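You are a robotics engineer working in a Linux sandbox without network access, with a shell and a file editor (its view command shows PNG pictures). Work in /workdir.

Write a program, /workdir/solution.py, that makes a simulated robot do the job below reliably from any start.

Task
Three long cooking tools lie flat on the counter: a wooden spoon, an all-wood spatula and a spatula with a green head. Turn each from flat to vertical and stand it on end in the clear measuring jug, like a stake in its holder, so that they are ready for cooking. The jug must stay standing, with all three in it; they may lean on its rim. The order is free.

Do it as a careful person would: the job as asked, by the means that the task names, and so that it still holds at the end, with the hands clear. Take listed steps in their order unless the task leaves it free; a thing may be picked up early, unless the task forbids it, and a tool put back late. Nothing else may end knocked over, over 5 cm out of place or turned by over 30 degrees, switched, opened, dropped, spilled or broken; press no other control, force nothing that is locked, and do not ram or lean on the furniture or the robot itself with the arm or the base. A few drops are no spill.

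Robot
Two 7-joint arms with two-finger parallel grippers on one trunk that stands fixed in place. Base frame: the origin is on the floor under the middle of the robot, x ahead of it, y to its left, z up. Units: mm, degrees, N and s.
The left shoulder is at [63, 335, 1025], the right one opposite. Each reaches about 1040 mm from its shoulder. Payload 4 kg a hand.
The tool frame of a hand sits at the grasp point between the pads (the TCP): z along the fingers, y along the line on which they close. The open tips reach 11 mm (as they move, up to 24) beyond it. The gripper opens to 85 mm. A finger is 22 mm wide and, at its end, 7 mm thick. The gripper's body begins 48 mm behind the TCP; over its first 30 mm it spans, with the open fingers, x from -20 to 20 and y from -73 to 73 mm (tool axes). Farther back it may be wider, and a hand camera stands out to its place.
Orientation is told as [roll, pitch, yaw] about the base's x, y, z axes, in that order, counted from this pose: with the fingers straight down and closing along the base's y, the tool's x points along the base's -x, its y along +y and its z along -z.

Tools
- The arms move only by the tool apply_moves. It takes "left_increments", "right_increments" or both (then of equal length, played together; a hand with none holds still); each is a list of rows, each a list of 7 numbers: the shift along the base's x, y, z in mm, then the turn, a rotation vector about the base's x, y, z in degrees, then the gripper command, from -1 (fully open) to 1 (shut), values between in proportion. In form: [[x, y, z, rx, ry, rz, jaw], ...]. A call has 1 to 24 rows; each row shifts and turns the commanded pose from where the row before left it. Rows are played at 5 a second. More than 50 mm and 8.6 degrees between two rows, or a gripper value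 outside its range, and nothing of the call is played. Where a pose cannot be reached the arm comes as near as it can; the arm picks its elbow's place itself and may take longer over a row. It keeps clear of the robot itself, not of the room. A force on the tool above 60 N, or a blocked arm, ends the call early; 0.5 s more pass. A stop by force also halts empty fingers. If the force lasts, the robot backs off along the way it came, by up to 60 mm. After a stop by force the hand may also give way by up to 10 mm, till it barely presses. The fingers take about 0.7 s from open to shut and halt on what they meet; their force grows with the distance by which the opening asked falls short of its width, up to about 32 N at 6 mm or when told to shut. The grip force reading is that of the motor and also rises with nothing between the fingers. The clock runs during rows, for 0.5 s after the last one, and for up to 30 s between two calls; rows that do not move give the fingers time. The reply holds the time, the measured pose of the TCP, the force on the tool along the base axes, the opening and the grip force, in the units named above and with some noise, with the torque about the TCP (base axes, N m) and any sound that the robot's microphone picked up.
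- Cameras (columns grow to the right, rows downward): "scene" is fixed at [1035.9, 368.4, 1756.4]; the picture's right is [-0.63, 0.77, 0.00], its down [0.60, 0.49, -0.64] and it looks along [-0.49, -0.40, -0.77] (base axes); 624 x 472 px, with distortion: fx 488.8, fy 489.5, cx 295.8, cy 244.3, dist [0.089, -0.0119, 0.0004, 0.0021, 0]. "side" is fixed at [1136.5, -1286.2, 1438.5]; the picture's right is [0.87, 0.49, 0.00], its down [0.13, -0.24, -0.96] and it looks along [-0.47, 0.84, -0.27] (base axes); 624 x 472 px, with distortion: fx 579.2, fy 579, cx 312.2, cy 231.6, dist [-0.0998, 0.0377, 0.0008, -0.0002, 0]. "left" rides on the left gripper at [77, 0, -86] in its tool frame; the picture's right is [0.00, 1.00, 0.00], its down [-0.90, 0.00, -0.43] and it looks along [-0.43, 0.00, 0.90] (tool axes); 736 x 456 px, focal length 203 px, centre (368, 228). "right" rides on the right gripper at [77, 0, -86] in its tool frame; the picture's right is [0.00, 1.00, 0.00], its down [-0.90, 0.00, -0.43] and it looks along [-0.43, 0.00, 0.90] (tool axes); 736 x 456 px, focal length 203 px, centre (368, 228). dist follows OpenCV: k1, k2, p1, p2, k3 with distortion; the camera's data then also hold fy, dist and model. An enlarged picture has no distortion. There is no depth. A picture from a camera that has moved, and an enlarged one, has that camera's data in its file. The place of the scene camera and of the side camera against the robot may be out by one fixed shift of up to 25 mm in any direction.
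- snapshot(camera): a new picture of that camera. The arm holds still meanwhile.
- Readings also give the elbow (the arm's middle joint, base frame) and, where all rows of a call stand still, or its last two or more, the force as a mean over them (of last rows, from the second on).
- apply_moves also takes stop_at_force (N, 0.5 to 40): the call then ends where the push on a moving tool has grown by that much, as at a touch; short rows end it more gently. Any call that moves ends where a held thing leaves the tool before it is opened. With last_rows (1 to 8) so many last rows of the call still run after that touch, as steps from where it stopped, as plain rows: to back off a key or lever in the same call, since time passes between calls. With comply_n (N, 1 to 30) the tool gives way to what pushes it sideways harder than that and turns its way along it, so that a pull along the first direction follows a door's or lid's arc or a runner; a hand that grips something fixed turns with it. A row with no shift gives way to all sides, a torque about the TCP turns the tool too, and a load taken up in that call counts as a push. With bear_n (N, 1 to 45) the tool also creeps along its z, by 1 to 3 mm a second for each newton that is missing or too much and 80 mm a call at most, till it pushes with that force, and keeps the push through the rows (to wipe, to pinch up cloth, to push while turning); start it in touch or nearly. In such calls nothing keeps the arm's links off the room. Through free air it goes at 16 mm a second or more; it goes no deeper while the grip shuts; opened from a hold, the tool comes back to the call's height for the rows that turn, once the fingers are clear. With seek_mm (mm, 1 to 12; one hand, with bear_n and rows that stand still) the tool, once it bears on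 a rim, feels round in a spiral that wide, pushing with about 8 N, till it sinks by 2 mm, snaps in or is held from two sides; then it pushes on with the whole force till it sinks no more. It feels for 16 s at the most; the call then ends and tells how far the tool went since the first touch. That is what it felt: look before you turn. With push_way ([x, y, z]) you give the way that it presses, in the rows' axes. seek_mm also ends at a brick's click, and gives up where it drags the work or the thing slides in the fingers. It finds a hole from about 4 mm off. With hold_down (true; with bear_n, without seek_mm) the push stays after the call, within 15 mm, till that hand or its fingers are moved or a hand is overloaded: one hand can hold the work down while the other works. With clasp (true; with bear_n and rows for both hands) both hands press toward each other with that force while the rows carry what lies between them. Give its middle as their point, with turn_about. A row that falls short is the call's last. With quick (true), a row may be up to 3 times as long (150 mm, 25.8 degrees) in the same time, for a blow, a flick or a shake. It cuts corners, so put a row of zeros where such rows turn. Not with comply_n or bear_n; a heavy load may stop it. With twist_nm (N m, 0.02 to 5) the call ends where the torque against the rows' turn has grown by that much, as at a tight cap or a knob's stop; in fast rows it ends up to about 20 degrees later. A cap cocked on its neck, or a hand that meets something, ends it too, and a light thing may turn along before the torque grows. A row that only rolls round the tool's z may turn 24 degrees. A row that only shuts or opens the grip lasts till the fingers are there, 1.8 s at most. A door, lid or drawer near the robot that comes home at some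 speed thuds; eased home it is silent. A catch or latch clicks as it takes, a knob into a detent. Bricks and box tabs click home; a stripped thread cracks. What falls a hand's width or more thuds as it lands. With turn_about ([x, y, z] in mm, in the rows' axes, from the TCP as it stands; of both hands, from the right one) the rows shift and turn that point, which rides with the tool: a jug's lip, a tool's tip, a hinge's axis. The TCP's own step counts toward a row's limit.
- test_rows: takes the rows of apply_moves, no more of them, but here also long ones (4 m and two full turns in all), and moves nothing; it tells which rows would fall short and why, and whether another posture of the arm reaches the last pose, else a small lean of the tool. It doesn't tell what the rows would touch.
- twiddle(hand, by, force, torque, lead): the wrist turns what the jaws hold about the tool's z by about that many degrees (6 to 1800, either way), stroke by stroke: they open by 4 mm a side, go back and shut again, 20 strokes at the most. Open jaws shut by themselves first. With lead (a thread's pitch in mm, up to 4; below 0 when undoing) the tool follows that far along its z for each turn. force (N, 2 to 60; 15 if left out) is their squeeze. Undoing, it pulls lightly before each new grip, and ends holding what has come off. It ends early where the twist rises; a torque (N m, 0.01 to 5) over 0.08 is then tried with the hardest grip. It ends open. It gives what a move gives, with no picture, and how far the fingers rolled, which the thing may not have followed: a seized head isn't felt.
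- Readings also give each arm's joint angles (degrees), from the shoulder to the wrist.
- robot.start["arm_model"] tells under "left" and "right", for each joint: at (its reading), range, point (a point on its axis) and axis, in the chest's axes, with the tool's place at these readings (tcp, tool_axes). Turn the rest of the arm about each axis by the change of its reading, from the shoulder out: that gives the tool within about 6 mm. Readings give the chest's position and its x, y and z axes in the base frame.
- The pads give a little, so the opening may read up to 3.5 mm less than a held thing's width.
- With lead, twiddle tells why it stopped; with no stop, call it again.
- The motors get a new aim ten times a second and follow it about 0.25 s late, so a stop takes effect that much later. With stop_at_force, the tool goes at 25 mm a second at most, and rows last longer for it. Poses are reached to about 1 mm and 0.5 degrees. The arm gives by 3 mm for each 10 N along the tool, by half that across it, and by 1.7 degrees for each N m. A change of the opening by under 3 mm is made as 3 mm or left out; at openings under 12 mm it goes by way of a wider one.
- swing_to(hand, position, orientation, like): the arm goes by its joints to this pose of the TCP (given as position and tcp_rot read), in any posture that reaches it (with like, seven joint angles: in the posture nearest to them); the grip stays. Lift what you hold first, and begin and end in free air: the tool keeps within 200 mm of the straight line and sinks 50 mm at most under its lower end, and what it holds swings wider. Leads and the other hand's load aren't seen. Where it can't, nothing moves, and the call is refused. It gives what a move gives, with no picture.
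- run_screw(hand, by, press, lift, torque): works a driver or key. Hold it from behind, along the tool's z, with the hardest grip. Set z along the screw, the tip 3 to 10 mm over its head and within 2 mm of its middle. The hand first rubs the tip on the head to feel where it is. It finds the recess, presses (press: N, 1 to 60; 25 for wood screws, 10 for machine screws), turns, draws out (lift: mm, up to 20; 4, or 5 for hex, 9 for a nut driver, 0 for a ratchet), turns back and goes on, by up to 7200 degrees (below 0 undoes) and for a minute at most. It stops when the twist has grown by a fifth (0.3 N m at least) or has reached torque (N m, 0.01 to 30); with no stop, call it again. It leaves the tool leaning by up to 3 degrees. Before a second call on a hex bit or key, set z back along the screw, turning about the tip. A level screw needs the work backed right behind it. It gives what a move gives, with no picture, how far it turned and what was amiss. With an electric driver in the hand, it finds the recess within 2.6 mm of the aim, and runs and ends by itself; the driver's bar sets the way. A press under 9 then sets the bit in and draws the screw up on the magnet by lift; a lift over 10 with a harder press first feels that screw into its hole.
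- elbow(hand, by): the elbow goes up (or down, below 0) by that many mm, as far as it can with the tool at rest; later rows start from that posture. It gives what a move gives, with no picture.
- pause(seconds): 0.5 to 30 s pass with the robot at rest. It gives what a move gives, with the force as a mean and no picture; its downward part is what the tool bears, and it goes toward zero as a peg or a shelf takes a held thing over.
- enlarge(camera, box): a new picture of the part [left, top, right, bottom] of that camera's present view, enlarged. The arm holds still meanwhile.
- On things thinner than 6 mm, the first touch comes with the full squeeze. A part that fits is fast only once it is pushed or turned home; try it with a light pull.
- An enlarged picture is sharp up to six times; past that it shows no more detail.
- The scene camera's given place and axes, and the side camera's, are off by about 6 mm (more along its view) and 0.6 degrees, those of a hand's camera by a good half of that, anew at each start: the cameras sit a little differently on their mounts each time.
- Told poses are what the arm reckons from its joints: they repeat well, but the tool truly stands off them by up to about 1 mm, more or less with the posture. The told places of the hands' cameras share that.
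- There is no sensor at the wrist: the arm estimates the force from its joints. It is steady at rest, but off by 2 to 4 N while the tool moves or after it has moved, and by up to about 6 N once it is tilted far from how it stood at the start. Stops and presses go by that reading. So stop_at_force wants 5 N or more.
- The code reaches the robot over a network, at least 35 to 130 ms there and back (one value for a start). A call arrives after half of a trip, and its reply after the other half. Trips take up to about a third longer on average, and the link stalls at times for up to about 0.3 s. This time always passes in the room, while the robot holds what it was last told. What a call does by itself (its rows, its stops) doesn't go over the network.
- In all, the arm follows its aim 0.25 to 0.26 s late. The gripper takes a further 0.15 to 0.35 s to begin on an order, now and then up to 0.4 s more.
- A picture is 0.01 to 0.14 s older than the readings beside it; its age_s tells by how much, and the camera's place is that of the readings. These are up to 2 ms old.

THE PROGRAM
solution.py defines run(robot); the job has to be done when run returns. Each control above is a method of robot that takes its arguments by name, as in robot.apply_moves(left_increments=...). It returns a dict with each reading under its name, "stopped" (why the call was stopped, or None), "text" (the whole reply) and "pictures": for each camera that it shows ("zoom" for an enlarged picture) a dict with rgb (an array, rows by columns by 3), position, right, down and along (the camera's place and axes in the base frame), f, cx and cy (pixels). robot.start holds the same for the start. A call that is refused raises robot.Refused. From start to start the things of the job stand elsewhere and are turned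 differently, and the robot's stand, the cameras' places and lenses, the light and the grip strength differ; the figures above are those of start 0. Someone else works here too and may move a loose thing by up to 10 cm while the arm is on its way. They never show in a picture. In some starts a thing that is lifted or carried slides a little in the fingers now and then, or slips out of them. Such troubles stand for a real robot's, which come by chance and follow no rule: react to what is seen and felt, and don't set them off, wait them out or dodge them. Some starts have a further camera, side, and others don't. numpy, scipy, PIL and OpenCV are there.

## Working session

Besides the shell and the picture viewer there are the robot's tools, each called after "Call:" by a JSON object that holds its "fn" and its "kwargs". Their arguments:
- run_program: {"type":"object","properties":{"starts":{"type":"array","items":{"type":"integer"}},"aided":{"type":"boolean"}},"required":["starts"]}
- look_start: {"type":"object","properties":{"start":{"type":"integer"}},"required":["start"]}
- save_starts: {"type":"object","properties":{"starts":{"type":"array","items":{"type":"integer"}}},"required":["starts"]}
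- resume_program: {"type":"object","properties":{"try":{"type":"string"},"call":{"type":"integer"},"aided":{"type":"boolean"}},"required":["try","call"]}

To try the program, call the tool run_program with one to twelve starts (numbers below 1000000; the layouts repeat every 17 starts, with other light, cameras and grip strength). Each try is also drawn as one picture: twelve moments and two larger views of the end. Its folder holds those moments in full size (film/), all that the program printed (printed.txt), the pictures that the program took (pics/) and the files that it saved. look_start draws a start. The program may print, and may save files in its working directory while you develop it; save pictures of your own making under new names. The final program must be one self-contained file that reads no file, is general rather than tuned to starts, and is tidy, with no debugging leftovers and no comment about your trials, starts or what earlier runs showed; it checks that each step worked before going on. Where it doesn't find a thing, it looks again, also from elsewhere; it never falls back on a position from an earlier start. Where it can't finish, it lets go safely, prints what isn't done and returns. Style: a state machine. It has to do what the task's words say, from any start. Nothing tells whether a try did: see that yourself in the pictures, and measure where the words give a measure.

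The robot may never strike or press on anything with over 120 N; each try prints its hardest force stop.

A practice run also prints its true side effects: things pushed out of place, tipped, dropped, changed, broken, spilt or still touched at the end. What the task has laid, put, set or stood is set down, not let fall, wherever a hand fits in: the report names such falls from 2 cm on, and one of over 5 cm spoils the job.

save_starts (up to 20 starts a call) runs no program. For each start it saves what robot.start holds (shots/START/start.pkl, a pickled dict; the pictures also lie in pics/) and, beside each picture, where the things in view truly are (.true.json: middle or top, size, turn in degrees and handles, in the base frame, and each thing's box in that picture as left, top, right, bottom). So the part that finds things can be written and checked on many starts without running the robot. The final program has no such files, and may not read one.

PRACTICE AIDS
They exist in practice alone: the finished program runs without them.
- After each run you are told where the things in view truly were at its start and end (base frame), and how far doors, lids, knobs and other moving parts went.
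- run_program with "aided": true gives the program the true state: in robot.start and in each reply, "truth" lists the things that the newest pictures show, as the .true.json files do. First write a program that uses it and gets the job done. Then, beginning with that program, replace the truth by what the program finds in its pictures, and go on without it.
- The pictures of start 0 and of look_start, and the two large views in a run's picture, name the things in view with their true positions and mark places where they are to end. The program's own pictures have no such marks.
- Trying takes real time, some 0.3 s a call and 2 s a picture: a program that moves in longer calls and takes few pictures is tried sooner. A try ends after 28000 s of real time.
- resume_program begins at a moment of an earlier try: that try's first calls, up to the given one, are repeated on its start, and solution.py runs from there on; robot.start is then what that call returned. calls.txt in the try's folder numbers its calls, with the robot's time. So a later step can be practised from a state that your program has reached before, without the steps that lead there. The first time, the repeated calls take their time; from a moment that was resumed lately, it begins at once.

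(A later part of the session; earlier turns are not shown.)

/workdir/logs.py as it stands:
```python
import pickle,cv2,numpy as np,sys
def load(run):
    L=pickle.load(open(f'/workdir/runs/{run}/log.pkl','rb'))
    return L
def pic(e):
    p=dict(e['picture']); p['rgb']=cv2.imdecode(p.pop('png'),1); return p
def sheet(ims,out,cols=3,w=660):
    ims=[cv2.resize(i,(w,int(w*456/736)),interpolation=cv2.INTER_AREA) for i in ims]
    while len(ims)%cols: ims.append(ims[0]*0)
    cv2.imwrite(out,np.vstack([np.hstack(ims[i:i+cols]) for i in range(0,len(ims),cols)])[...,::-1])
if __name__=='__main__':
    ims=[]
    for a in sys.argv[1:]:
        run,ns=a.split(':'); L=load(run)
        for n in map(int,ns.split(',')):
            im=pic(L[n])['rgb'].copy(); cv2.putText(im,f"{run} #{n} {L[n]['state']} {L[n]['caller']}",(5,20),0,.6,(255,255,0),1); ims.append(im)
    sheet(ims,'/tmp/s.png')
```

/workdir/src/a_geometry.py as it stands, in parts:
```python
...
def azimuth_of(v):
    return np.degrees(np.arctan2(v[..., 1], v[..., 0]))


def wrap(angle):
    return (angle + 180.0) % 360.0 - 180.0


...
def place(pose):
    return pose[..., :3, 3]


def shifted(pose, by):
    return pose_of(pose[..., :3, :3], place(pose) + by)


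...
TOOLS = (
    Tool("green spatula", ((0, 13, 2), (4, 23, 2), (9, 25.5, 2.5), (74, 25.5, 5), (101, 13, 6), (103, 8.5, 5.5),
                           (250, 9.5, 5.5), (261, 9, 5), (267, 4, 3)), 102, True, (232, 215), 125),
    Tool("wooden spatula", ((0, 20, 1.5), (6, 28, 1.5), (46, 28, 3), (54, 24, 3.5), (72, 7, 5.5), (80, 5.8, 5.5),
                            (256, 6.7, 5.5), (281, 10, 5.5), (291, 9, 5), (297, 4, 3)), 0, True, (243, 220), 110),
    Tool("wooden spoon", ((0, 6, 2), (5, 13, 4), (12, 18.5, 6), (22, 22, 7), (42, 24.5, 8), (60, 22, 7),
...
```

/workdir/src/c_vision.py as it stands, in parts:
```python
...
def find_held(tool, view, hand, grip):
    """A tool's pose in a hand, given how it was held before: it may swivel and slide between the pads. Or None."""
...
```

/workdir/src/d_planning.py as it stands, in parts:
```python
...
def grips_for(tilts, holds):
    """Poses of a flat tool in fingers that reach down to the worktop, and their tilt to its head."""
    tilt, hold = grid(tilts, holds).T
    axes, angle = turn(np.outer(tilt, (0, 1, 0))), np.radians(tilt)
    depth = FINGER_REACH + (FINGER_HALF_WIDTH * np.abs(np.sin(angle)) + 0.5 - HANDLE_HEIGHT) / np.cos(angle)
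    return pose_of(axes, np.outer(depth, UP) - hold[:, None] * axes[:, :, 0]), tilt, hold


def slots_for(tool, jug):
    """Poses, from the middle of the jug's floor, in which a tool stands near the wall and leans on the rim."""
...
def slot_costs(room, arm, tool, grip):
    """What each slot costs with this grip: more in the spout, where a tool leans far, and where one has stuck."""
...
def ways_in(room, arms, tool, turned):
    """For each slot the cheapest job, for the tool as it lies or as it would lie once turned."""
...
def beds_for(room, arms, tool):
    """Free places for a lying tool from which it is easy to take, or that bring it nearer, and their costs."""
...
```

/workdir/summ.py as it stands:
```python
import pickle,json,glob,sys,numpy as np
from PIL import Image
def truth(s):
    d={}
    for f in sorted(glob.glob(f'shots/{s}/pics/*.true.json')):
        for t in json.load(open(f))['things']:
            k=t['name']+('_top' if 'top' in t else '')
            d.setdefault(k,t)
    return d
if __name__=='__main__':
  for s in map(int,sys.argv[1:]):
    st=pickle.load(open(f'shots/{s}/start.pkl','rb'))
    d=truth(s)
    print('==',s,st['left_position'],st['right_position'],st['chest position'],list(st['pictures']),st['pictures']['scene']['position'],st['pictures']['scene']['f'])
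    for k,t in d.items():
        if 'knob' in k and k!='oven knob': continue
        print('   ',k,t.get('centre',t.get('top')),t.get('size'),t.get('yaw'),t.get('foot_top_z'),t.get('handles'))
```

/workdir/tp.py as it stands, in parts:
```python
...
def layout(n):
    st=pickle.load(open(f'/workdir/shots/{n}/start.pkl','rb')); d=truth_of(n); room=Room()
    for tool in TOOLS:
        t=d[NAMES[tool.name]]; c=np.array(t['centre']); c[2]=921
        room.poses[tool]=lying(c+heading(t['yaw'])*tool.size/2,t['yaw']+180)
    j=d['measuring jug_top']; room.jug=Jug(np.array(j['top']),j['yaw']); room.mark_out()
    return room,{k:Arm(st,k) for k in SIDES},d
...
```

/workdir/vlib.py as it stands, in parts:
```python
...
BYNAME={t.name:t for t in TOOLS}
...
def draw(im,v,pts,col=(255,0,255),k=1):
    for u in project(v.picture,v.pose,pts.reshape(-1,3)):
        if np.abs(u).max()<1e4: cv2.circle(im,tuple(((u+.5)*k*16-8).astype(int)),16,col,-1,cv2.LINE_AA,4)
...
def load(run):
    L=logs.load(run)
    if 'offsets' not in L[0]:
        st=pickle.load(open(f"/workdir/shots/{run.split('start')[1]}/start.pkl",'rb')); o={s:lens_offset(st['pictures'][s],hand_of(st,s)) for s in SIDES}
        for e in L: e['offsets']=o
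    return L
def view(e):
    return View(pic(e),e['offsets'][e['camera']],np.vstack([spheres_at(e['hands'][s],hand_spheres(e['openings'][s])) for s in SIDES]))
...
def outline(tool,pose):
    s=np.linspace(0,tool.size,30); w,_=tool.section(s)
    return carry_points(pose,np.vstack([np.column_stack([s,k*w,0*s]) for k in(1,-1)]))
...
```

Call:
{"fn": "run_program", "kwargs": {"starts": [68,69,70,71,74,76,77,79,81,83,84,98]}}

```text
start 68: the program ran to its end; ended at 244 s after 134 calls; force stops 0; side effects: none; picture: runs/015_start68/film.png
truly, at the start (base frame, mm): wooden spoon middle [702.0, -208.0, 923.0], turned -176.0 degrees; measuring jug top [712.0, 219.0, 919.0], turned -155.0 degrees; wooden spatula middle [792.0, -60.0, 921.0], turned 0.0 degrees; silicone spatula middle [792.0, 50.0, 921.0], turned 0.0 degrees; measuring jug middle [699.0, 213.0, 987.0], turned -155.0 degrees; oven knob middle [505.0, -615.0, 837.0], turned to 0.0 degrees (shut 0.0, open 270.0); front left burner knob middle [505.0, -465.0, 837.0], turned to 0.0 degrees (shut 0.0, open 180.0); rear left burner knob middle [505.0, -385.0, 837.0], turned to 0.0 degrees (shut 0.0, open 180.0); burner grate middle [666.0, -518.0, 931.0], turned -9.0 degrees; front right burner knob middle [505.0, -815.0, 837.0], turned to 0.0 degrees (shut 0.0, open 180.0)
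truly, at the end (base frame, mm): wooden spoon middle [697.0, 270.0, 1065.0], turned -71.0 degrees; measuring jug top [712.0, 220.0, 919.0], turned -155.0 degrees; wooden spatula middle [666.0, 195.0, 1064.0], turned 33.0 degrees; silicone spatula middle [760.0, 210.0, 1049.0], turned 164.0 degrees; measuring jug middle [698.0, 214.0, 987.0], turned -155.0 degrees
truly, parts that move: oven knob turns from 0 (shut) to 270 (open) degrees: 0 at the start, 0 to 0 on the way, 0 at the end; front left burner knob turns from 0 (shut) to 180 (open) degrees: 0 at the start, 0 to 0 on the way, 0 at the end; rear left burner knob turns from 0 (shut) to 180 (open) degrees: 0 at the start, 0 to 0 on the way, 0 at the end; front right burner knob turns from 0 (shut) to 180 (open) degrees: 0 at the start, 0 to 0 on the way, 0 at the end; utensil drawer slides from 0 (shut) to 360 (open) mm: 0 at the start, 0 to 0 on the way, 0 at the end
green spatula left a=30 g=244 facing=-15 lean=-15 cost=0.1  
wooden spoon right a=-20 g=242 facing=15 lean=105 cost=3.9  
wooden spatula right a=10 g=247 facing=30 lean=-150 cost=0.3  
All three tools stand in the jug.
t 244.1

start 69: the program ran to its end; ended at 249 s after 133 calls; force stops 0; side effects: none; picture: runs/015_start69/film.png
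truly, at the start (base frame, mm): wooden spoon middle [628.0, -252.0, 923.0], turned 10.0 degrees; measuring jug top [615.0, 143.0, 919.0], turned 21.0 degrees; wooden spatula middle [612.0, -111.0, 921.0], turned 170.0 degrees; silicone spatula middle [587.0, 0.0, 921.0], turned 0.0 degrees; measuring jug middle [629.0, 148.0, 987.0], turned 21.0 degrees; rear left burner knob middle [405.0, -435.0, 837.0], turned to 0.0 degrees (shut 0.0, open 180.0); oil pourer middle [824.0, -125.0, 1189.0], turned 12.0 degrees; olive oil bottle middle [824.0, -125.0, 1041.0], turned 12.0 degrees; oil pourer middle [835.0, -197.0, 1189.0], turned 12.0 degrees; canola oil bottle middle [835.0, -197.0, 1041.0], turned 12.0 degrees; utensil drawer middle [662.0, -9.0, 753.0], slid to 0.0 (shut 0.0, open 360.0); front left burner knob middle [405.0, -515.0, 837.0], turned to 0.0 degrees (shut 0.0, open 180.0)
truly, at the end (base frame, mm): wooden spoon middle [569.0, 168.0, 1065.0], turned -28.0 degrees; measuring jug top [615.0, 142.0, 919.0], turned 21.0 degrees; wooden spatula middle [652.0, 178.0, 1064.0], turned -136.0 degrees; silicone spatula middle [615.0, 92.0, 1050.0], turned 89.0 degrees; measuring jug middle [628.0, 147.0, 987.0], turned 21.0 degrees; oil pourer middle [824.0, -125.0, 1189.0], turned 12.0 degrees; oil pourer middle [835.0, -197.0, 1189.0], turned 12.0 degrees; olive oil bottle middle [824.0, -125.0, 1041.0], turned 12.0 degrees; canola oil bottle middle [835.0, -197.0, 1041.0], turned 12.0 degrees
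truly, parts that move: rear left burner knob turns from 0 (shut) to 180 (open) degrees: 0 at the start, 0 to 0 on the way, 0 at the end; utensil drawer slides from 0 (shut) to 360 (open) mm: 0 at the start, 0 to 0 on the way, 0 at the end; front left burner knob turns from 0 (shut) to 180 (open) degrees: 0 at the start, 0 to 0 on the way, 0 at the end; oven knob turns from 0 (shut) to 270 (open) degrees: 0 at the start, 0 to 0 on the way, 0 at the end
wooden spatula right a=-10 g=239 facing=45 lean=45 cost=1.8  
green spatula right a=20 g=240 facing=90 lean=-90 cost=0.3  
wooden spoon right a=10 g=254 facing=60 lean=150 cost=1.7  
All three tools stand in the jug.
t 248.5

start 70: the program ran to its end; ended at 249 s after 138 calls; force stops 0; side effects: none; picture: runs/015_start70/film.png
truly, at the start (base frame, mm): wooden spoon middle [710.0, -200.0, 923.0], turned 0.0 degrees; measuring jug top [820.0, 160.0, 919.0], turned 0.0 degrees; wooden spatula middle [690.0, -116.0, 921.0], turned 176.0 degrees; silicone spatula middle [663.0, 127.0, 921.0], turned 76.0 degrees; oven knob middle [455.0, -615.0, 837.0], turned to 0.0 degrees (shut 0.0, open 270.0); front left burner knob middle [455.0, -465.0, 837.0], turned to 0.0 degrees (shut 0.0, open 180.0); burner grate middle [616.0, -518.0, 931.0], turned -9.0 degrees; rear left burner knob middle [455.0, -385.0, 837.0], turned to 0.0 degrees (shut 0.0, open 180.0); front right burner knob middle [455.0, -815.0, 837.0], turned to 0.0 degrees (shut 0.0, open 180.0); burner grate middle [616.0, -842.0, 931.0], turned -14.0 degrees; rear right burner knob middle [455.0, -895.0, 837.0], turned to 0.0 degrees (shut 0.0, open 180.0)
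truly, at the end (base frame, mm): wooden spoon middle [815.0, 108.0, 1065.0], turned 88.0 degrees; measuring jug top [818.0, 160.0, 919.0], turned -2.0 degrees; wooden spatula middle [863.0, 185.0, 1065.0], turned -148.0 degrees; silicone spatula middle [774.0, 185.0, 1050.0], turned -32.0 degrees
truly, parts that move: oven knob turns from 0 (shut) to 270 (open) degrees: 0 at the start, 0 to 0 on the way, 0 at the end; front left burner knob turns from 0 (shut) to 180 (open) degrees: 0 at the start, 0 to 0 on the way, 0 at the end; rear left burner knob turns from 0 (shut) to 180 (open) degrees: 0 at the start, 0 to 0 on the way, 0 at the end; front right burner knob turns from 0 (shut) to 180 (open) degrees: 0 at the start, 0 to 0 on the way, 0 at the end; rear right burner knob turns from 0 (shut) to 180 (open) degrees: 0 at the start, 0 to 0 on the way, 0 at the end; utensil drawer slides from 0 (shut) to 360 (open) mm: 0 at the start, 0 to 0 on the way, 0 at the end
wooden spatula right a=-20 g=235 facing=30 lean=30 cost=4.9  
green spatula left a=-0 g=232 facing=-30 lean=150 cost=1.8  
wooden spoon right a=10 g=254 facing=44 lean=-90 cost=0.7  
All three tools stand in the jug.
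t 248.3

start 71: the program ran to its end; ended at 255 s after 141 calls; force stops 0; side effects: none; picture: runs/015_start71/film.png
truly, at the start (base frame, mm): wooden spoon middle [660.0, -161.0, 923.0], turned 0.0 degrees; measuring jug top [640.0, 281.0, 919.0], turned 99.0 degrees; wooden spatula middle [580.0, -44.0, 921.0], turned 167.0 degrees; silicone spatula middle [604.0, 74.0, 921.0], turned 8.0 degrees; oven knob middle [405.0, -565.0, 837.0], turned to 0.0 degrees (shut 0.0, open 270.0); burner grate middle [566.0, -468.0, 931.0], turned -9.0 degrees; front left burner knob middle [405.0, -415.0, 837.0], turned to 0.0 degrees (shut 0.0, open 180.0); measuring jug middle [638.0, 295.0, 987.0], turned 99.0 degrees; front right burner knob middle [405.0, -765.0, 837.0], turned to 0.0 degrees (shut 0.0, open 180.0); rear left burner knob middle [405.0, -335.0, 837.0], turned to 0.0 degrees (shut 0.0, open 180.0); burner grate middle [566.0, -792.0, 931.0], turned -14.0 degrees
truly, at the end (base frame, mm): wooden spoon middle [678.0, 237.0, 1061.0], turned 150.0 degrees; measuring jug top [643.0, 273.0, 919.0], turned 94.0 degrees; wooden spatula middle [660.0, 322.0, 1064.0], turned -119.0 degrees; silicone spatula middle [598.0, 257.0, 1049.0], turned 24.0 degrees; measuring jug middle [642.0, 287.0, 987.0], turned 94.0 degrees; oil pourer middle [897.0, -66.0, 1189.0], turned 12.0 degrees; oil pourer middle [908.0, -138.0, 1189.0], turned 12.0 degrees
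truly, parts that move: oven knob turns from 0 (shut) to 270 (open) degrees: 0 at the start, 0 to 0 on the way, 0 at the end; front left burner knob turns from 0 (shut) to 180 (open) degrees: 0 at the start, 0 to 0 on the way, 0 at the end; front right burner knob turns from 0 (shut) to 180 (open) degrees: 0 at the start, 0 to 0 on the way, 0 at the end; rear left burner knob turns from 0 (shut) to 180 (open) degrees: 0 at the start, 0 to 0 on the way, 0 at the end; utensil drawer slides from 0 (shut) to 360 (open) mm: 0 at the start, 0 to 0 on the way, 0 at the end
wooden spatula right a=-10 g=239 facing=75 lean=75 cost=1.2  
green spatula left a=20 g=240 facing=45 lean=-135 cost=0.2  
wooden spoon left a=20 g=258 facing=-30 lean=-30 cost=3.1  
All three tools stand in the jug.
t 254.6

start 74: the program ran to its end; ended at 325 s after 167 calls; force stops 0; side effects: none; picture: runs/015_start74/film.png
truly, at the start (base frame, mm): wooden spoon middle [761.0, -197.0, 923.0], turned 168.0 degrees; measuring jug top [665.0, 189.0, 919.0], turned 32.0 degrees; wooden spatula middle [716.0, -60.0, 921.0], turned 0.0 degrees; silicone spatula middle [735.0, 41.0, 921.0], turned -4.0 degrees; measuring jug middle [677.0, 197.0, 987.0], turned 32.0 degrees; oven knob middle [505.0, -615.0, 837.0], turned to 0.0 degrees (shut 0.0, open 270.0); front left burner knob middle [505.0, -465.0, 837.0], turned to 0.0 degrees (shut 0.0, open 180.0); rear left burner knob middle [505.0, -385.0, 837.0], turned to 0.0 degrees (shut 0.0, open 180.0); burner grate middle [666.0, -518.0, 931.0], turned -9.0 degrees
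truly, at the end (base frame, mm): wooden spoon middle [639.0, 237.0, 1065.0], turned -56.0 degrees; measuring jug top [664.0, 191.0, 919.0], turned 31.0 degrees; wooden spatula middle [631.0, 149.0, 1063.0], turned 61.0 degrees; silicone spatula middle [711.0, 207.0, 1050.0], turned -169.0 degrees; measuring jug middle [676.0, 199.0, 987.0], turned 31.0 degrees
truly, parts that move: oven knob turns from 0 (shut) to 270 (open) degrees: 0 at the start, 0 to 0 on the way, 0 at the end; front left burner knob turns from 0 (shut) to 180 (open) degrees: 0 at the start, 0 to 0 on the way, 0 at the end; rear left burner knob turns from 0 (shut) to 180 (open) degrees: 0 at the start, 0 to 0 on the way, 0 at the end; utensil drawer slides from 0 (shut) to 360 (open) mm: 0 at the start, 0 to 0 on the way, 0 at the end
green spatula left a=20 g=240 facing=15 lean=15 cost=0.1  
wooden spatula right a=20 g=251 facing=60 lean=-120 cost=0.2  
wooden spoon right a=-10 g=96 facing=-180 lean=108 cost=5.1 TURN 
wooden spoon right a=-10 g=246 facing=30 lean=120 cost=2.2  
All three tools stand in the jug.
t 324.2

start 76: the program ran to its end; ended at 294 s after 151 calls; force stops 0; side effects: none; picture: runs/015_start76/film.png
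truly, at the start (base frame, mm): wooden spoon middle [685.0, -170.0, 923.0], turned 0.0 degrees; measuring jug top [795.0, 190.0, 919.0], turned 0.0 degrees; wooden spatula middle [685.0, -60.0, 921.0], turned 0.0 degrees; silicone spatula middle [658.0, 190.0, 921.0], turned -98.0 degrees; oven knob middle [455.0, -615.0, 837.0], turned to 0.0 degrees (shut 0.0, open 270.0); front left burner knob middle [455.0, -465.0, 837.0], turned to 0.0 degrees (shut 0.0, open 180.0); burner grate middle [616.0, -518.0, 931.0], turned -9.0 degrees; rear left burner knob middle [455.0, -385.0, 837.0], turned to 0.0 degrees (shut 0.0, open 180.0); measuring jug middle [810.0, 190.0, 987.0], turned 0.0 degrees; front right burner knob middle [455.0, -815.0, 837.0], turned to 0.0 degrees (shut 0.0, open 180.0)
truly, at the end (base frame, mm): wooden spoon middle [772.0, 236.0, 1065.0], turned -58.0 degrees; measuring jug top [795.0, 190.0, 919.0], turned 0.0 degrees; wooden spatula middle [770.0, 145.0, 1065.0], turned 61.0 degrees; silicone spatula middle [845.0, 192.0, 1050.0], turned 180.0 degrees; measuring jug middle [810.0, 190.0, 987.0], turned 0.0 degrees
truly, parts that move: oven knob turns from 0 (shut) to 270 (open) degrees: 0 at the start, 0 to 0 on the way, 0 at the end; front left burner knob turns from 0 (shut) to 180 (open) degrees: 0 at the start, 0 to 0 on the way, 0 at the end; rear left burner knob turns from 0 (shut) to 180 (open) degrees: 0 at the start, 0 to 0 on the way, 0 at the end; front right burner knob turns from 0 (shut) to 180 (open) degrees: 0 at the start, 0 to 0 on the way, 0 at the end; utensil drawer slides from 0 (shut) to 360 (open) mm: 0 at the start, 0 to 0 on the way, 0 at the end
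green spatula left a=20 g=240 facing=0 lean=0 cost=1.4  
wooden spatula right a=10 g=247 facing=60 lean=-120 cost=0.3  
wooden spoon right a=10 g=254 facing=30 lean=120 cost=0.8  
Setback in carry: the tool slipped out of the fingers
wooden spoon left a=20 g=258 facing=30 lean=120 cost=1.7  
All three tools stand in the jug.
t 294.1

start 77: the program ran to its end; ended at 320 s after 171 calls; force stops 0; side effects: none; picture: runs/015_start77/film.png
truly, at the start (base frame, mm): wooden spoon middle [753.0, -120.0, 923.0], turned 0.0 degrees; measuring jug top [741.0, 289.0, 919.0], turned 51.0 degrees; wooden spatula middle [714.0, -27.0, 921.0], turned 175.0 degrees; silicone spatula middle [753.0, 100.0, 921.0], turned 0.0 degrees; rear left burner knob middle [455.0, -335.0, 837.0], turned to 0.0 degrees (shut 0.0, open 180.0)
truly, at the end (base frame, mm): wooden spoon middle [751.0, 239.0, 1065.0], turned 99.0 degrees; measuring jug top [741.0, 289.0, 919.0], turned 51.0 degrees; wooden spatula middle [693.0, 302.0, 1059.0], turned -6.0 degrees; silicone spatula middle [783.0, 316.0, 1050.0], turned -149.0 degrees; measuring jug middle [750.0, 300.0, 987.0], turned 51.0 degrees
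truly, parts that move: rear left burner knob turns from 0 (shut) to 180 (open) degrees: 0 at the start, 0 to 0 on the way, 0 at the end; utensil drawer slides from 0 (shut) to 360 (open) mm: 0 at the start, 0 to 0 on the way, 0 at the end; front left burner knob turns from 0 (shut) to 180 (open) degrees: 0 at the start, 0 to 0 on the way, 0 at the end
green spatula left a=20 g=240 facing=30 lean=30 cost=0.1  
wooden spoon right a=10 g=254 facing=15 lean=-75 cost=0.8  
wooden spatula right a=-20 g=90 facing=-180 lean=85 cost=4.2 TURN 
wooden spatula left a=10 g=224 facing=-15 lean=165 cost=2.5  
All three tools stand in the jug.
t 320.2

start 79: the program ran to its end; ended at 270 s after 144 calls; force stops 0; side effects: none; picture: runs/015_start79/film.png
truly, at the start (base frame, mm): wooden spoon middle [760.0, -205.0, 923.0], turned 0.0 degrees; measuring jug top [870.0, 155.0, 919.0], turned 0.0 degrees; wooden spatula middle [760.0, -95.0, 921.0], turned 0.0 degrees; silicone spatula middle [690.0, 120.0, 921.0], turned -83.0 degrees; oven knob middle [505.0, -615.0, 837.0], turned to 0.0 degrees (shut 0.0, open 270.0); front left burner knob middle [505.0, -465.0, 837.0], turned to 0.0 degrees (shut 0.0, open 180.0); burner grate middle [666.0, -518.0, 931.0], turned -9.0 degrees
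truly, at the end (base frame, mm): wooden spoon middle [869.0, 103.0, 1063.0], turned 86.0 degrees; measuring jug top [870.0, 155.0, 919.0], turned 0.0 degrees; wooden spatula middle [836.0, 194.0, 1065.0], turned -45.0 degrees; silicone spatula middle [920.0, 157.0, 1050.0], turned 179.0 degrees
truly, parts that move: oven knob turns from 0 (shut) to 270 (open) degrees: 0 at the start, 0 to 0 on the way, 0 at the end; front left burner knob turns from 0 (shut) to 180 (open) degrees: 0 at the start, 0 to 0 on the way, 0 at the end; rear left burner knob turns from 0 (shut) to 180 (open) degrees: 0 at the start, 0 to 0 on the way, 0 at the end; utensil drawer slides from 0 (shut) to 360 (open) mm: 0 at the start, 0 to 0 on the way, 0 at the end
green spatula left a=10 g=236 facing=0 lean=0 cost=1.9  
wooden spatula left a=20 g=251 facing=-45 lean=135 cost=0.9  
wooden spoon right a=10 g=254 facing=-0 lean=-90 cost=1.2  
Setback in carry: the tool slipped out of the fingers
wooden spoon right a=20 g=258 facing=44 lean=-90 cost=1.9  
All three tools stand in the jug.
t 269.6

start 81: the program ran to its end; ended at 365 s after 197 calls; force stops 0; side effects: none; picture: runs/015_start81/film.png
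truly, at the start (base frame, mm): wooden spoon middle [789.0, -208.0, 923.0], turned -3.0 degrees; measuring jug top [795.0, 196.0, 919.0], turned 177.0 degrees; wooden spatula middle [760.0, -91.0, 921.0], turned 0.0 degrees; silicone spatula middle [738.0, 34.0, 921.0], turned 176.0 degrees; oven knob middle [505.0, -615.0, 837.0], turned to 0.0 degrees (shut 0.0, open 270.0); front left burner knob middle [505.0, -465.0, 837.0], turned to 0.0 degrees (shut 0.0, open 180.0); rear left burner knob middle [505.0, -385.0, 837.0], turned to 0.0 degrees (shut 0.0, open 180.0); burner grate middle [666.0, -518.0, 931.0], turned -9.0 degrees; front right burner knob middle [505.0, -815.0, 837.0], turned to 0.0 degrees (shut 0.0, open 180.0)
truly, at the end (base frame, mm): wooden spoon middle [807.0, 146.0, 1064.0], turned 100.0 degrees; measuring jug top [795.0, 196.0, 919.0], turned 177.0 degrees; wooden spatula middle [763.0, 157.0, 1063.0], turned 64.0 degrees; silicone spatula middle [761.0, 233.0, 1051.0], turned -47.0 degrees; measuring jug middle [780.0, 197.0, 987.0], turned 177.0 degrees
truly, parts that move: oven knob turns from 0 (shut) to 270 (open) degrees: 0 at the start, 0 to 0 on the way, 0 at the end; front left burner knob turns from 0 (shut) to 180 (open) degrees: 0 at the start, 0 to 0 on the way, 0 at the end; rear left burner knob turns from 0 (shut) to 180 (open) degrees: 0 at the start, 0 to 0 on the way, 0 at the end; front right burner knob turns from 0 (shut) to 180 (open) degrees: 0 at the start, 0 to 0 on the way, 0 at the end; utensil drawer slides from 0 (shut) to 360 (open) mm: 0 at the start, 0 to 0 on the way, 0 at the end
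wooden spatula left a=20 g=228 facing=15 lean=15 cost=2.5  
wooden spoon right a=10 g=254 facing=45 lean=-45 cost=0.9  
green spatula left a=-20 g=105 facing=-180 lean=-64 cost=13.9 TURN 
green spatula right a=-40 g=235 facing=-180 lean=116 cost=18.8 TURN 
green spatula left a=20 g=240 facing=-45 lean=135 cost=17.1  
All three tools stand in the jug.
t 364.5

start 83: the program ran to its end; ended at 397 s after 218 calls; force stops 0; side effects: none; picture: runs/015_start83/film.png
truly, at the start (base frame, mm): wooden spoon middle [644.0, -260.0, 923.0], turned -173.0 degrees; measuring jug top [721.0, 149.0, 919.0], turned -4.0 degrees; wooden spatula middle [673.0, -136.0, 921.0], turned -179.0 degrees; silicone spatula middle [642.0, 1.0, 921.0], turned -161.0 degrees; oven knob middle [455.0, -665.0, 837.0], turned to 0.0 degrees (shut 0.0, open 270.0); front left burner knob middle [455.0, -515.0, 837.0], turned to 0.0 degrees (shut 0.0, open 180.0); rear left burner knob middle [455.0, -435.0, 837.0], turned to 0.0 degrees (shut 0.0, open 180.0); burner grate middle [616.0, -568.0, 931.0], turned -9.0 degrees; front right burner knob middle [455.0, -865.0, 837.0], turned to 0.0 degrees (shut 0.0, open 180.0); measuring jug middle [736.0, 148.0, 987.0], turned -4.0 degrees
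truly, at the end (base frame, mm): wooden spoon middle [694.0, 193.0, 1064.0], turned -56.0 degrees; measuring jug top [721.0, 149.0, 919.0], turned -4.0 degrees; wooden spatula middle [696.0, 104.0, 1065.0], turned 58.0 degrees; silicone spatula middle [770.0, 160.0, 1050.0], turned -164.0 degrees; measuring jug middle [736.0, 148.0, 987.0], turned -4.0 degrees; oil pourer middle [891.0, -125.0, 1189.0], turned 12.0 degrees; oil pourer middle [902.0, -197.0, 1189.0], turned 12.0 degrees
truly, parts that move: oven knob turns from 0 (shut) to 270 (open) degrees: 0 at the start, 0 to 0 on the way, 0 at the end; front left burner knob turns from 0 (shut) to 180 (open) degrees: 0 at the start, 0 to 0 on the way, 0 at the end; rear left burner knob turns from 0 (shut) to 180 (open) degrees: 0 at the start, 0 to 0 on the way, 0 at the end; front right burner knob turns from 0 (shut) to 180 (open) degrees: 0 at the start, 0 to 0 on the way, 0 at the end; utensil drawer slides from 0 (shut) to 360 (open) mm: 0 at the start, 0 to 0 on the way, 0 at the end
green spatula right a=-10 g=109 facing=-180 lean=109 cost=1.6 TURN 
green spatula left a=20 g=240 facing=15 lean=15 cost=0.5  
wooden spatula right a=-10 g=216 facing=60 lean=-120 cost=4.7  
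Setback in grasp: the wooden spatula is not where it was
wooden spatula left a=-20 g=90 facing=-180 lean=-59 cost=1.9 TURN 
wooden spatula right a=10 g=247 facing=60 lean=-120 cost=1.3  
wooden spoon right a=-10 g=246 facing=30 lean=120 cost=1.4  
All three tools stand in the jug.
t 397.3

start 84: the program ran to its end; ended at 238 s after 139 calls; force stops 0; side effects: none; picture: runs/015_start84/film.png
truly, at the start (base frame, mm): wooden spoon middle [703.0, -228.0, 923.0], turned 9.0 degrees; measuring jug top [769.0, 98.0, 919.0], turned 107.0 degrees; wooden spatula middle [652.0, -106.0, 921.0], turned -176.0 degrees; silicone spatula middle [576.0, 114.0, 921.0], turned -69.0 degrees; rear left burner knob middle [455.0, -435.0, 837.0], turned to 0.0 degrees (shut 0.0, open 180.0); front left burner knob middle [455.0, -515.0, 837.0], turned to 0.0 degrees (shut 0.0, open 180.0); burner grate middle [616.0, -568.0, 931.0], turned -9.0 degrees
truly, at the end (base frame, mm): wooden spoon middle [754.0, 148.0, 1064.0], turned -73.0 degrees; measuring jug top [769.0, 98.0, 919.0], turned 107.0 degrees; wooden spatula middle [724.0, 73.0, 1064.0], turned 30.0 degrees; silicone spatula middle [817.0, 89.0, 1049.0], turned 164.0 degrees; measuring jug middle [764.0, 112.0, 987.0], turned 107.0 degrees; oil pourer middle [905.0, -125.0, 1189.0], turned 12.0 degrees
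truly, parts that move: rear left burner knob turns from 0 (shut) to 180 (open) degrees: 0 at the start, 0 to 0 on the way, 0 at the end; front left burner knob turns from 0 (shut) to 180 (open) degrees: 0 at the start, 0 to 0 on the way, 0 at the end; utensil drawer slides from 0 (shut) to 360 (open) mm: 0 at the start, 0 to 0 on the way, 0 at the end
green spatula left a=20 g=240 facing=-15 lean=-15 cost=0.1  
wooden spatula right a=-10 g=216 facing=30 lean=-150 cost=3.7  
wooden spoon right a=20 g=258 facing=15 lean=105 cost=1.9  
All three tools stand in the jug.
t 238.1

start 98: the program ran to its end; ended at 417 s after 214 calls; force stops 0; side effects: none; picture: runs/015_start98/film.png
truly, at the start (base frame, mm): wooden spoon middle [789.0, -208.0, 923.0], turned -3.0 degrees; measuring jug top [795.0, 196.0, 919.0], turned 177.0 degrees; wooden spatula middle [760.0, -91.0, 921.0], turned 0.0 degrees; silicone spatula middle [738.0, 34.0, 921.0], turned 176.0 degrees; rear left burner knob middle [505.0, -385.0, 837.0], turned to 0.0 degrees (shut 0.0, open 180.0); front left burner knob middle [505.0, -465.0, 837.0], turned to 0.0 degrees (shut 0.0, open 180.0); burner grate middle [666.0, -518.0, 931.0], turned -9.0 degrees
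truly, at the end (base frame, mm): wooden spoon middle [829.0, 159.0, 1065.0], turned 134.0 degrees; measuring jug top [791.0, 194.0, 919.0], turned 180.0 degrees; wooden spatula middle [761.0, 154.0, 1066.0], turned 63.0 degrees; silicone spatula middle [743.0, 197.0, 1049.0], turned 0.0 degrees; measuring jug middle [777.0, 194.0, 987.0], turned 180.0 degrees
truly, parts that move: rear left burner knob turns from 0 (shut) to 180 (open) degrees: 0 at the start, 0 to 0 on the way, 0 at the end; front left burner knob turns from 0 (shut) to 180 (open) degrees: 0 at the start, 0 to 0 on the way, 0 at the end; utensil drawer slides from 0 (shut) to 360 (open) mm: 0 at the start, 0 to 0 on the way, 0 at the end
wooden spatula left a=20 g=228 facing=15 lean=15 cost=3.0  
Setback in carry: no free way for the arm
wooden spoon right a=10 g=254 facing=45 lean=-45 cost=0.9  
wooden spatula right a=10 g=247 facing=45 lean=-135 cost=0.7  
green spatula left a=-20 g=105 facing=-180 lean=-64 cost=13.9 TURN 
green spatula right a=-180 g=113 facing=-180 lean=-124 cost=25.7 TURN ROLL
green spatula right a=20 g=240 facing=0 lean=180 cost=20.4  
All three tools stand in the jug.
t 416.6
```

```bash
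cd /workdir; sed -n '/^CARRY/,/^CHOOSE/p' runs/015_start81/trace.txt | head -48 | cut -c1-200; echo; sed -n '/^APPROACH/,/^SURVEY/p' runs/015_start98/trace.txt | head -40 | cut -c1-200; python logs.py 015_start81:6,8,11,12 013_start64:11,12
```

```text
CARRY 58.6
      apply_moves left 60.6 [ 677.  -91. 1032.] [ 39.  57.  -1.  20.  13.  87. 142.] off 6 F [-0.1, -0.5, -2.3] w 12.2  
      swing_to left 64.1 [ 671. -106. 1249.] [ 27.  40.   3.  27. -26.  75. 124.] off 3.0 F [-0.2, -1.7, -3.3] w 11.9  
      swing_to left 66.2 [ 671. -238. 1357.] [ 27.  42. -11.  30. -41.  48. 128.] off 2.0 F [1.6, -3.0, -3.2] w 11.9  
      swing_to left 68.3 [ 697. -272. 1453.] [ 28.  45. -23.  31. -54.  22. 131.] off 4.0 F [2.3, -3.6, -4.1] w 11.9  
      swing_to left 70.3 [ 750. -251. 1455.] [ 31.  46. -26.  34. -66.  -2. 124.] off 14.0 F [1.7, -4.6, -1.6] w 11.9  
      refused swing_to swing_to was refused: it found no way there; nothing moved
      swing_to left 71.8 [ 771. -237. 1420.] [ 31.  47. -33.  35. -79. -15. 133.] off 2.0 F [1.6, -3.1, 0.2] w 11.9  
      swing_to left 73.3 [ 773. -233. 1347.] [ 30.  49. -43.  36. -91. -29. 142.] off 1.0 F [2.8, -2.7, -0.8] w 11.9  
      swing_to left 75.2 [ 812.  -66. 1331.] [  29.   45.  -36.   32. -102.  -54.  136.] off 2.0 F [0.2, -3.4, -2.8] w 11.9  
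      swing_to left 77.3 [ 770.   80. 1312.] [  28.   41.  -30.   27. -112.  -78.  128.] off 5.0 F [-0.2, -1.8, -0.3] w 11.9  
AIM 77.3
      pic 4 {'camera': 'right', 'box': [163, 0, 327, 268]}
    * find_held a 26.8 was 20.4 tip [-197.    0.  122.] was [-204.   -0.   98.] q 0.51
      pic 5 {'camera': 'right', 'box': [227, 179, 362, 313]}
    * find_jug (array([796., 199.]), np.float64(174.0)) q 0.54
      swing_to left 80.4 [ 733.   -2. 1335.] [  30.   32.  -27.   48. -111.  -61.  113.] off 3.0 F [0.0, -2.0, -2.7] w 11.9  
      swing_to left 82.0 [ 701.   46. 1365.] [  35.   20.  -10.   67. -107.  -50.  103.] off 1.0 F [-0.6, -2.4, -1.2] w 11.9  
      swing_to left 83.3 [ 713.  176. 1308.] [  30.   17.   -4.   79. -106.  -48.   97.] off 2.0 F [0.0, -2.8, -2.3] w 11.9  
INSERT 83.3
      pic 6 {'camera': 'right', 'box': [90, 0, 315, 242]}
    * find_held a 21.4 was 26.8 tip [-212.    0.  106.] was [-197.    0.  122.] q 0.53
      pic 7 {'camera': 'right', 'box': [226, 179, 362, 314]}
    * find_jug (array([796., 199.]), np.float64(174.0)) q 0.51
      apply_moves left 84.7 [ 712.  174. 1303.] [ 32.  17.  -1.  86. -93. -48.  83.] off 2 F [-0.7, -4.2, -2.1] w 11.9  
      apply_moves left 87.7 [ 712.  175. 1243.] [ 33.  19.  -0.  94. -84. -47.  69.] off 3 F [-1.4, -2.7, 0.1] w 11.9  
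      pic 8 {'camera': 'right', 'box': [123, 50, 320, 268]}
    * find_held a 21.4 was 21.4 tip [-212.   -0.  106.] was [-212.    0.  106.] q 0.53
      pic 9 {'camera': 'right', 'box': [226, 179, 362, 313]}
    * find_jug (array([796., 198.]), np.float64(174.0)) q 0.53
      apply_moves left 89.0 [ 712.  175. 1243.] [ 33.  19.  -0.  94. -84. -47.  69.] off 1 F [-1.4, -2.7, 0.2] w 11.9  
      apply_moves left 92.3 [ 711.  175. 1172.] [ 33.  24.   0. 101. -73. -49.  53.] off 3 F [-0.3, -3.3, 0.7] w 11.9  
      apply_moves left 95.6 [ 711.  175. 1149.] [ 33.  26.   1. 103. -70. -51.  48.] off 23 F [-0.6, -2.7, 1.4] w 11.9 stopped in row 13 (left hand): the force on the tool changed by as much as was as
RELEASE 95.6
      apply_moves left 97.0 [ 711.  175. 1148.] [ 33.  26.   1. 103. -70. -51.  48.] off 1 F [-0.6, -2.9, 0.2] w 39.9  
      apply_moves left 98.5 [ 640.  156. 1163.] [ 40.  19.  -2. 111. -75. -58.  49.] off 5 F [0.7, -2.1, -1.9] w 39.9  
      pic 10 {'camera': 'right', 'box': [226, 179, 362, 313]}
    * find_jug (array([796., 199.]), np.float64(174.0)) q 0.55
      pic 11 {'camera': 'left', 'box': [258, 93, 478, 357]}
      pic 12 {'camera': 'right', 'box': [198, 119, 333, 285]}
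    * fit_standing wooden spatula q 0.47 lean 11.0 az -163.0
   -> wooden spoon lies [ 793. -205.  921.] az 176 lean 90.0
   -> wooden spatula STANDS [ 746.  184. 1065.] az -163 lean 11.0
   -> green spatula lies [745.  35. 921.] az -4 lean 90.0
CHOOSE 98.5
CARRY 128.6
      apply_moves right 130.6 [ 684. -202. 1032.] [  2.  43. -26.  50.  22.  81. 154.] off 7 F [0.8, 0.4, -0.4] w 12.2  
      swing_to right 133.9 [ 621.  -34. 1098.] [  6.  37. -23.  54.  -8.  76. 118.] off 1.0 F [-1.0, -1.1, 0.5] w 12.2  

APPROACH 21.9
      swing_to right 36.6 [ 496.  -86. 1173.] [  8.  15.  -8.  72. -23.  80.  22.] off 1.0 F [-1.6, -0.7, 2.5] w 85.1  
      swing_to right 39.8 [ 599.  -83. 1174.] [ -6.  27.  -6.  76. -57.  75.  69.] off 3.0 F [-0.9, 0.7, 0.2] w 85.1  
      swing_to right 43.0 [ 756. -230. 1186.] [-18.  38.  -3.  78. -93.  70. 117.] off 3.0 F [0.0, -0.3, 0.8] w 85.1  
      apply_moves left 44.4 [ 467.  173. 1260.] [ 32.   2.   4.  71.   9.  84. -21.] off 1 F [-0.8, 0.4, -0.6] w 34.0  
      swing_to left 48.0 [ 564.   79. 1226.] [33. 21.  1. 52. 11. 86. 33.] off 2.0 F [0.8, 0.5, -1.0] w 34.0  
      swing_to left 51.5 [ 639.  -14. 1148.] [36. 41. -2. 32. 14. 89. 88.] off 3.0 F [-1.8, 1.4, -2.3] w 34.0  
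      swing_to left 55.2 [ 682.  -93. 1031.] [ 39.  60.  -4.  14.  17.  90. 142.] off 4.0 F [-1.0, 0.1, -0.1] w 34.0  
GRASP 55.2
      pic 2 {'camera': 'left', 'box': [249, 0, 486, 309]}
    * see_lying 3.7 q 0.39
      apply_moves left 56.6 [675. -90. 983.] [ 39.  55.  -0.  33.  13.  77. 140.] off 2 F [0.0, 1.5, -0.9] w 34.0  
      apply_moves left 58.1 [676. -90. 961.] [ 39.  56.  -0.  36.  13.  73. 139.] off 1 F [-0.7, 0.7, -1.3] w 34.0  
      apply_moves left 61.2 [676. -90. 940.] [ 39.  56.  -0.  40.  14.  69. 138.] off 15 F [-1.2, 0.7, 0.8] w 34.0 stopped in row 13 (left hand): the force on the tool changed by as much as was asked;
      apply_moves left 62.0 [677. -90. 943.] [ 39.  55.  -0.  40.  14.  69. 138.] off 1 F [-0.7, -0.2, -0.1] w 34.0  
      pic 3 {'camera': 'left', 'box': [100, 0, 631, 364]}
    * see_lying 0.5 q 0.33
      apply_moves left 63.4 [677. -90. 943.] [ 39.  55.  -0.  40.  14.  69. 138.] off 1 F [-0.8, 0.1, 0.0] w 12.4  
CARRY 63.4
      apply_moves left 65.2 [ 676.  -90. 1031.] [ 39.  57.  -1.  21.  13.  86. 142.] off 6 F [0.2, 3.0, -2.4] w 12.4  
  SETBACK no free way for the arm
RECOVER 65.2
      apply_moves left 66.8 [ 676.  -90. 1032.] [ 39.  57.  -1.  21.  13.  86. 142.] off 1 F [-0.7, 3.2, -2.4] w 12.4  
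LAY_DOWN 66.8
      swing_to left 68.3 [ 676.  -90. 1032.] [ 39.  57.  -1.  21.  13.  86. 142.] off 0.0 F [-0.7, 3.2, -2.3] w 12.4  
      swing_to left 69.2 [ 676.  -90. 1032.] [ 39.  57.  -1.  21.  13.  86. 142.] off 0.0 F [-0.7, 3.2, -2.3] w 12.4  
      swing_to left 70.0 [ 676.  -90. 1033.] [ 39.  57.  -1.  21.  13.  86. 142.] off 1.0 F [-0.6, 2.9, -2.9] w 12.4  
      apply_moves left 71.8 [677. -90. 957.] [ 39.  55.  -1.  38.  14.  71. 138.] off 6 F [-0.6, 2.1, -1.1] w 12.4  
      apply_moves left 74.3 [678. -90. 942.] [ 39.  56.  -1.  40.  14.  69. 138.] off 12 F [-0.5, 1.1, 0.2] w 12.1 stopped in row 9 (left hand): the force on the tool changed by as much as was asked; 
      apply_moves left 75.7 [678. -90. 942.] [ 39.  56.  -1.  40.  14.  69. 138.] off 1 F [-0.4, 0.9, -0.6] w 40.0  
      apply_moves left 77.1 [ 677.  -90. 1033.] [ 39.  57.  -2.  20.  14.  87. 142.] off 4 F [-0.9, -0.3, -2.8] w 40.0  
SURVEY 77.1
APPROACH 97.2
      swing_to left 110.4 [ 497.  141. 1221.] [ 17.  -1.  13.  91. -34.  63.  36.] off 12.0 F [-1.1, 1.0, 0.3] w 40.0  
      swing_to left 114.1 [ 583.  297. 1248.] [-15.  -4.   4. 111. -79.  42.  94.] off 4.0 F [-1.8, -0.6, 0.7] w 40.0  
      apply_moves right 115.7 [ 467. -153. 1260.] [ 32.   3.   2.  69.  10.  85. -24.] off 1 F [-0.7, 0.1, -1.3] w 34.0  
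      swing_to right 119.5 [ 549. -146. 1199.] [22. 16. -8. 63. 14. 84. 35.] off 0.0 F [0.2, -1.4, -1.3] w 34.0  
      swing_to right 123.3 [ 626. -162. 1122.] [ 13.  30. -16.  56.  18.  82.  94.] off 0.0 F [0.0, -0.5, 0.1] w 34.0  
      swing_to right 127.1 [ 690. -204. 1031.] [  2.  44. -27.  49.  23.  82. 152.] off 2.0 F [-2.1, 0.6, 1.2] w 34.0  
GRASP 127.1
```

View /tmp/s.png

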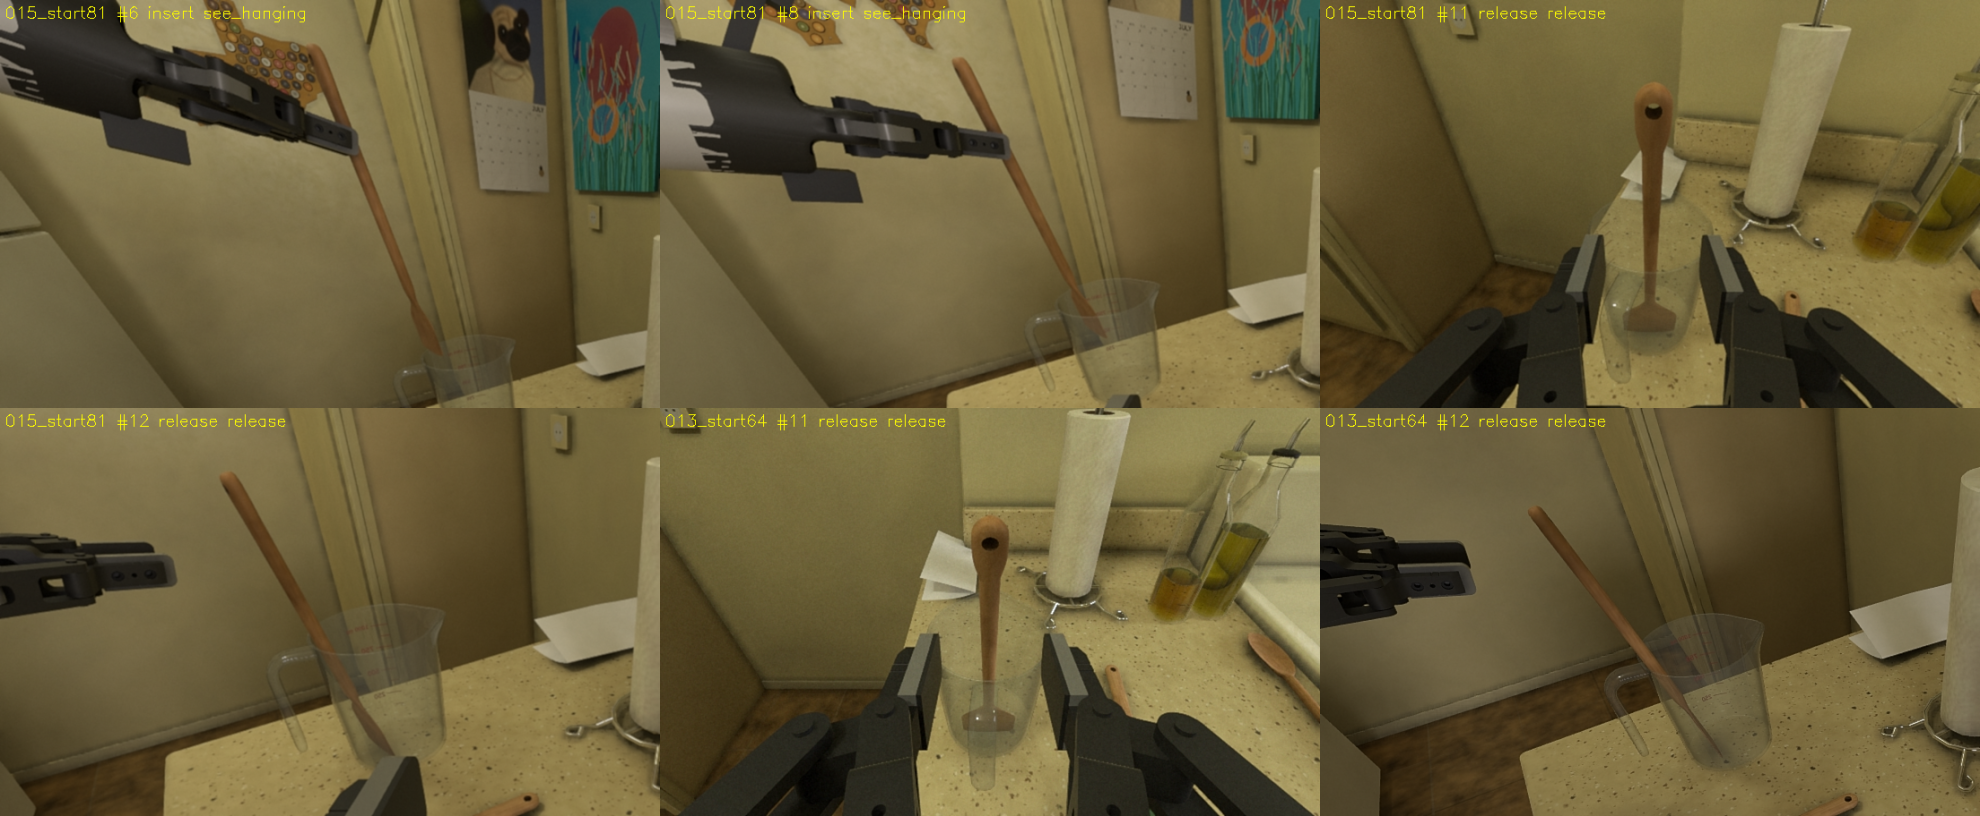

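```bash
cd /workdir; cat > t12.py <<'E'
from tp import *
room,arms,d=layout(13); print(room.front,room.back,room.stove)
for t,az in ((TOOLS[2],-45),(TOOLS[1],-135)):
    w=min((j for j in ways_in(room,arms,t,False).values() if abs(wrap(azimuth_of(j.goal[:3,0])-az))<3),key=lambda j:j.cost)
    room.poses[t]=shifted(w.goal,room.jug.centre); room.stood.append(t)
t=TOOLS[0]
beds,then=beds_for(room,arms,t)
for s,a in arms.items():
    for g in grips_for((20,10,0),t.holds)[0]:
        c=slot_costs(room,a,t,g); print(s,c.min().round(1),azimuth_of(slots_for(t,room.jug)[c.argmin()][:3,0]).round())
for i in np.argsort(then)[:25]: print(place(beds[i])+t.neck*beds[i][:3,0],round(azimuth_of(beds[i][:3,0])),then[i].round(1))
E
python t12.py; cat > t13.py <<'E'
from vlib import *
run=sys.argv[1]; L=load(run); ims=[]
for n in map(int,sys.argv[2].split(',')):
    e=L[n]; v=view(e); T=BYNAME[e['job']['tool']]; h=e['hands'][e['job']['side']]
    g=find_held(T,v,h,e['job']['grip'])
    im=v.picture['rgb'].copy(); draw(im,v,outline(T,h@g)); draw(im,v,outline(T,h@e['job']['grip']),(0,255,255)); ims.append(im)
sheet(ims,'/tmp/s.png',2,736)
E
python t13.py 015_start81 4,6
```

```text
604.8251992903134 963.2951154458087 -255.82422545832011
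left 3.4 120.0
left 3.4 120.0
left 3.5 120.0
left 1.2 105.0
left 1.2 105.0
left 1.2 105.0
right 19.6 180.0
right 19.9 180.0
right 19.7 180.0
right 20.0 180.0
right 20.3 180.0
right 20.6 180.0
[729.5  34.6 921. ] 176 3.0
[729.5  34.6 921. ] 146 3.3
[729.5  34.6 921. ] -154 3.4
[729.5 -25.4 921. ] 176 3.4
[729.5 -25.4 921. ] 116 3.8
[679.5 -25.4 921. ] 116 3.9
[679.5  34.6 921. ] 116 4.3
[729.5 -25.4 921. ] 146 4.3
[679.5 -85.4 921. ] 116 4.5
[729.5 -25.4 921. ] -154 4.7
[729.5  94.6 921. ] 176 4.7
[729.5 -85.4 921. ] 176 4.8
[729.5  94.6 921. ] 146 5.2
[729.5 -85.4 921. ] 146 5.7
[729.5 -85.4 921. ] 116 6.0
[679.5  94.6 921. ] 116 6.1
[729.5 -85.4 921. ] -154 11.7
[729.5 -85.4 921. ] -124 12.3
[679.5 -85.4 921. ] -124 12.3
[679.5 -25.4 921. ] -124 12.3
[729.5 -25.4 921. ] -124 12.4
[679.5 -85.4 921. ] -94 13.0
[679.5 -25.4 921. ] -94 13.0
[729.5 -85.4 921. ] -94 13.0
[729.5 -25.4 921. ] -94 13.1
```

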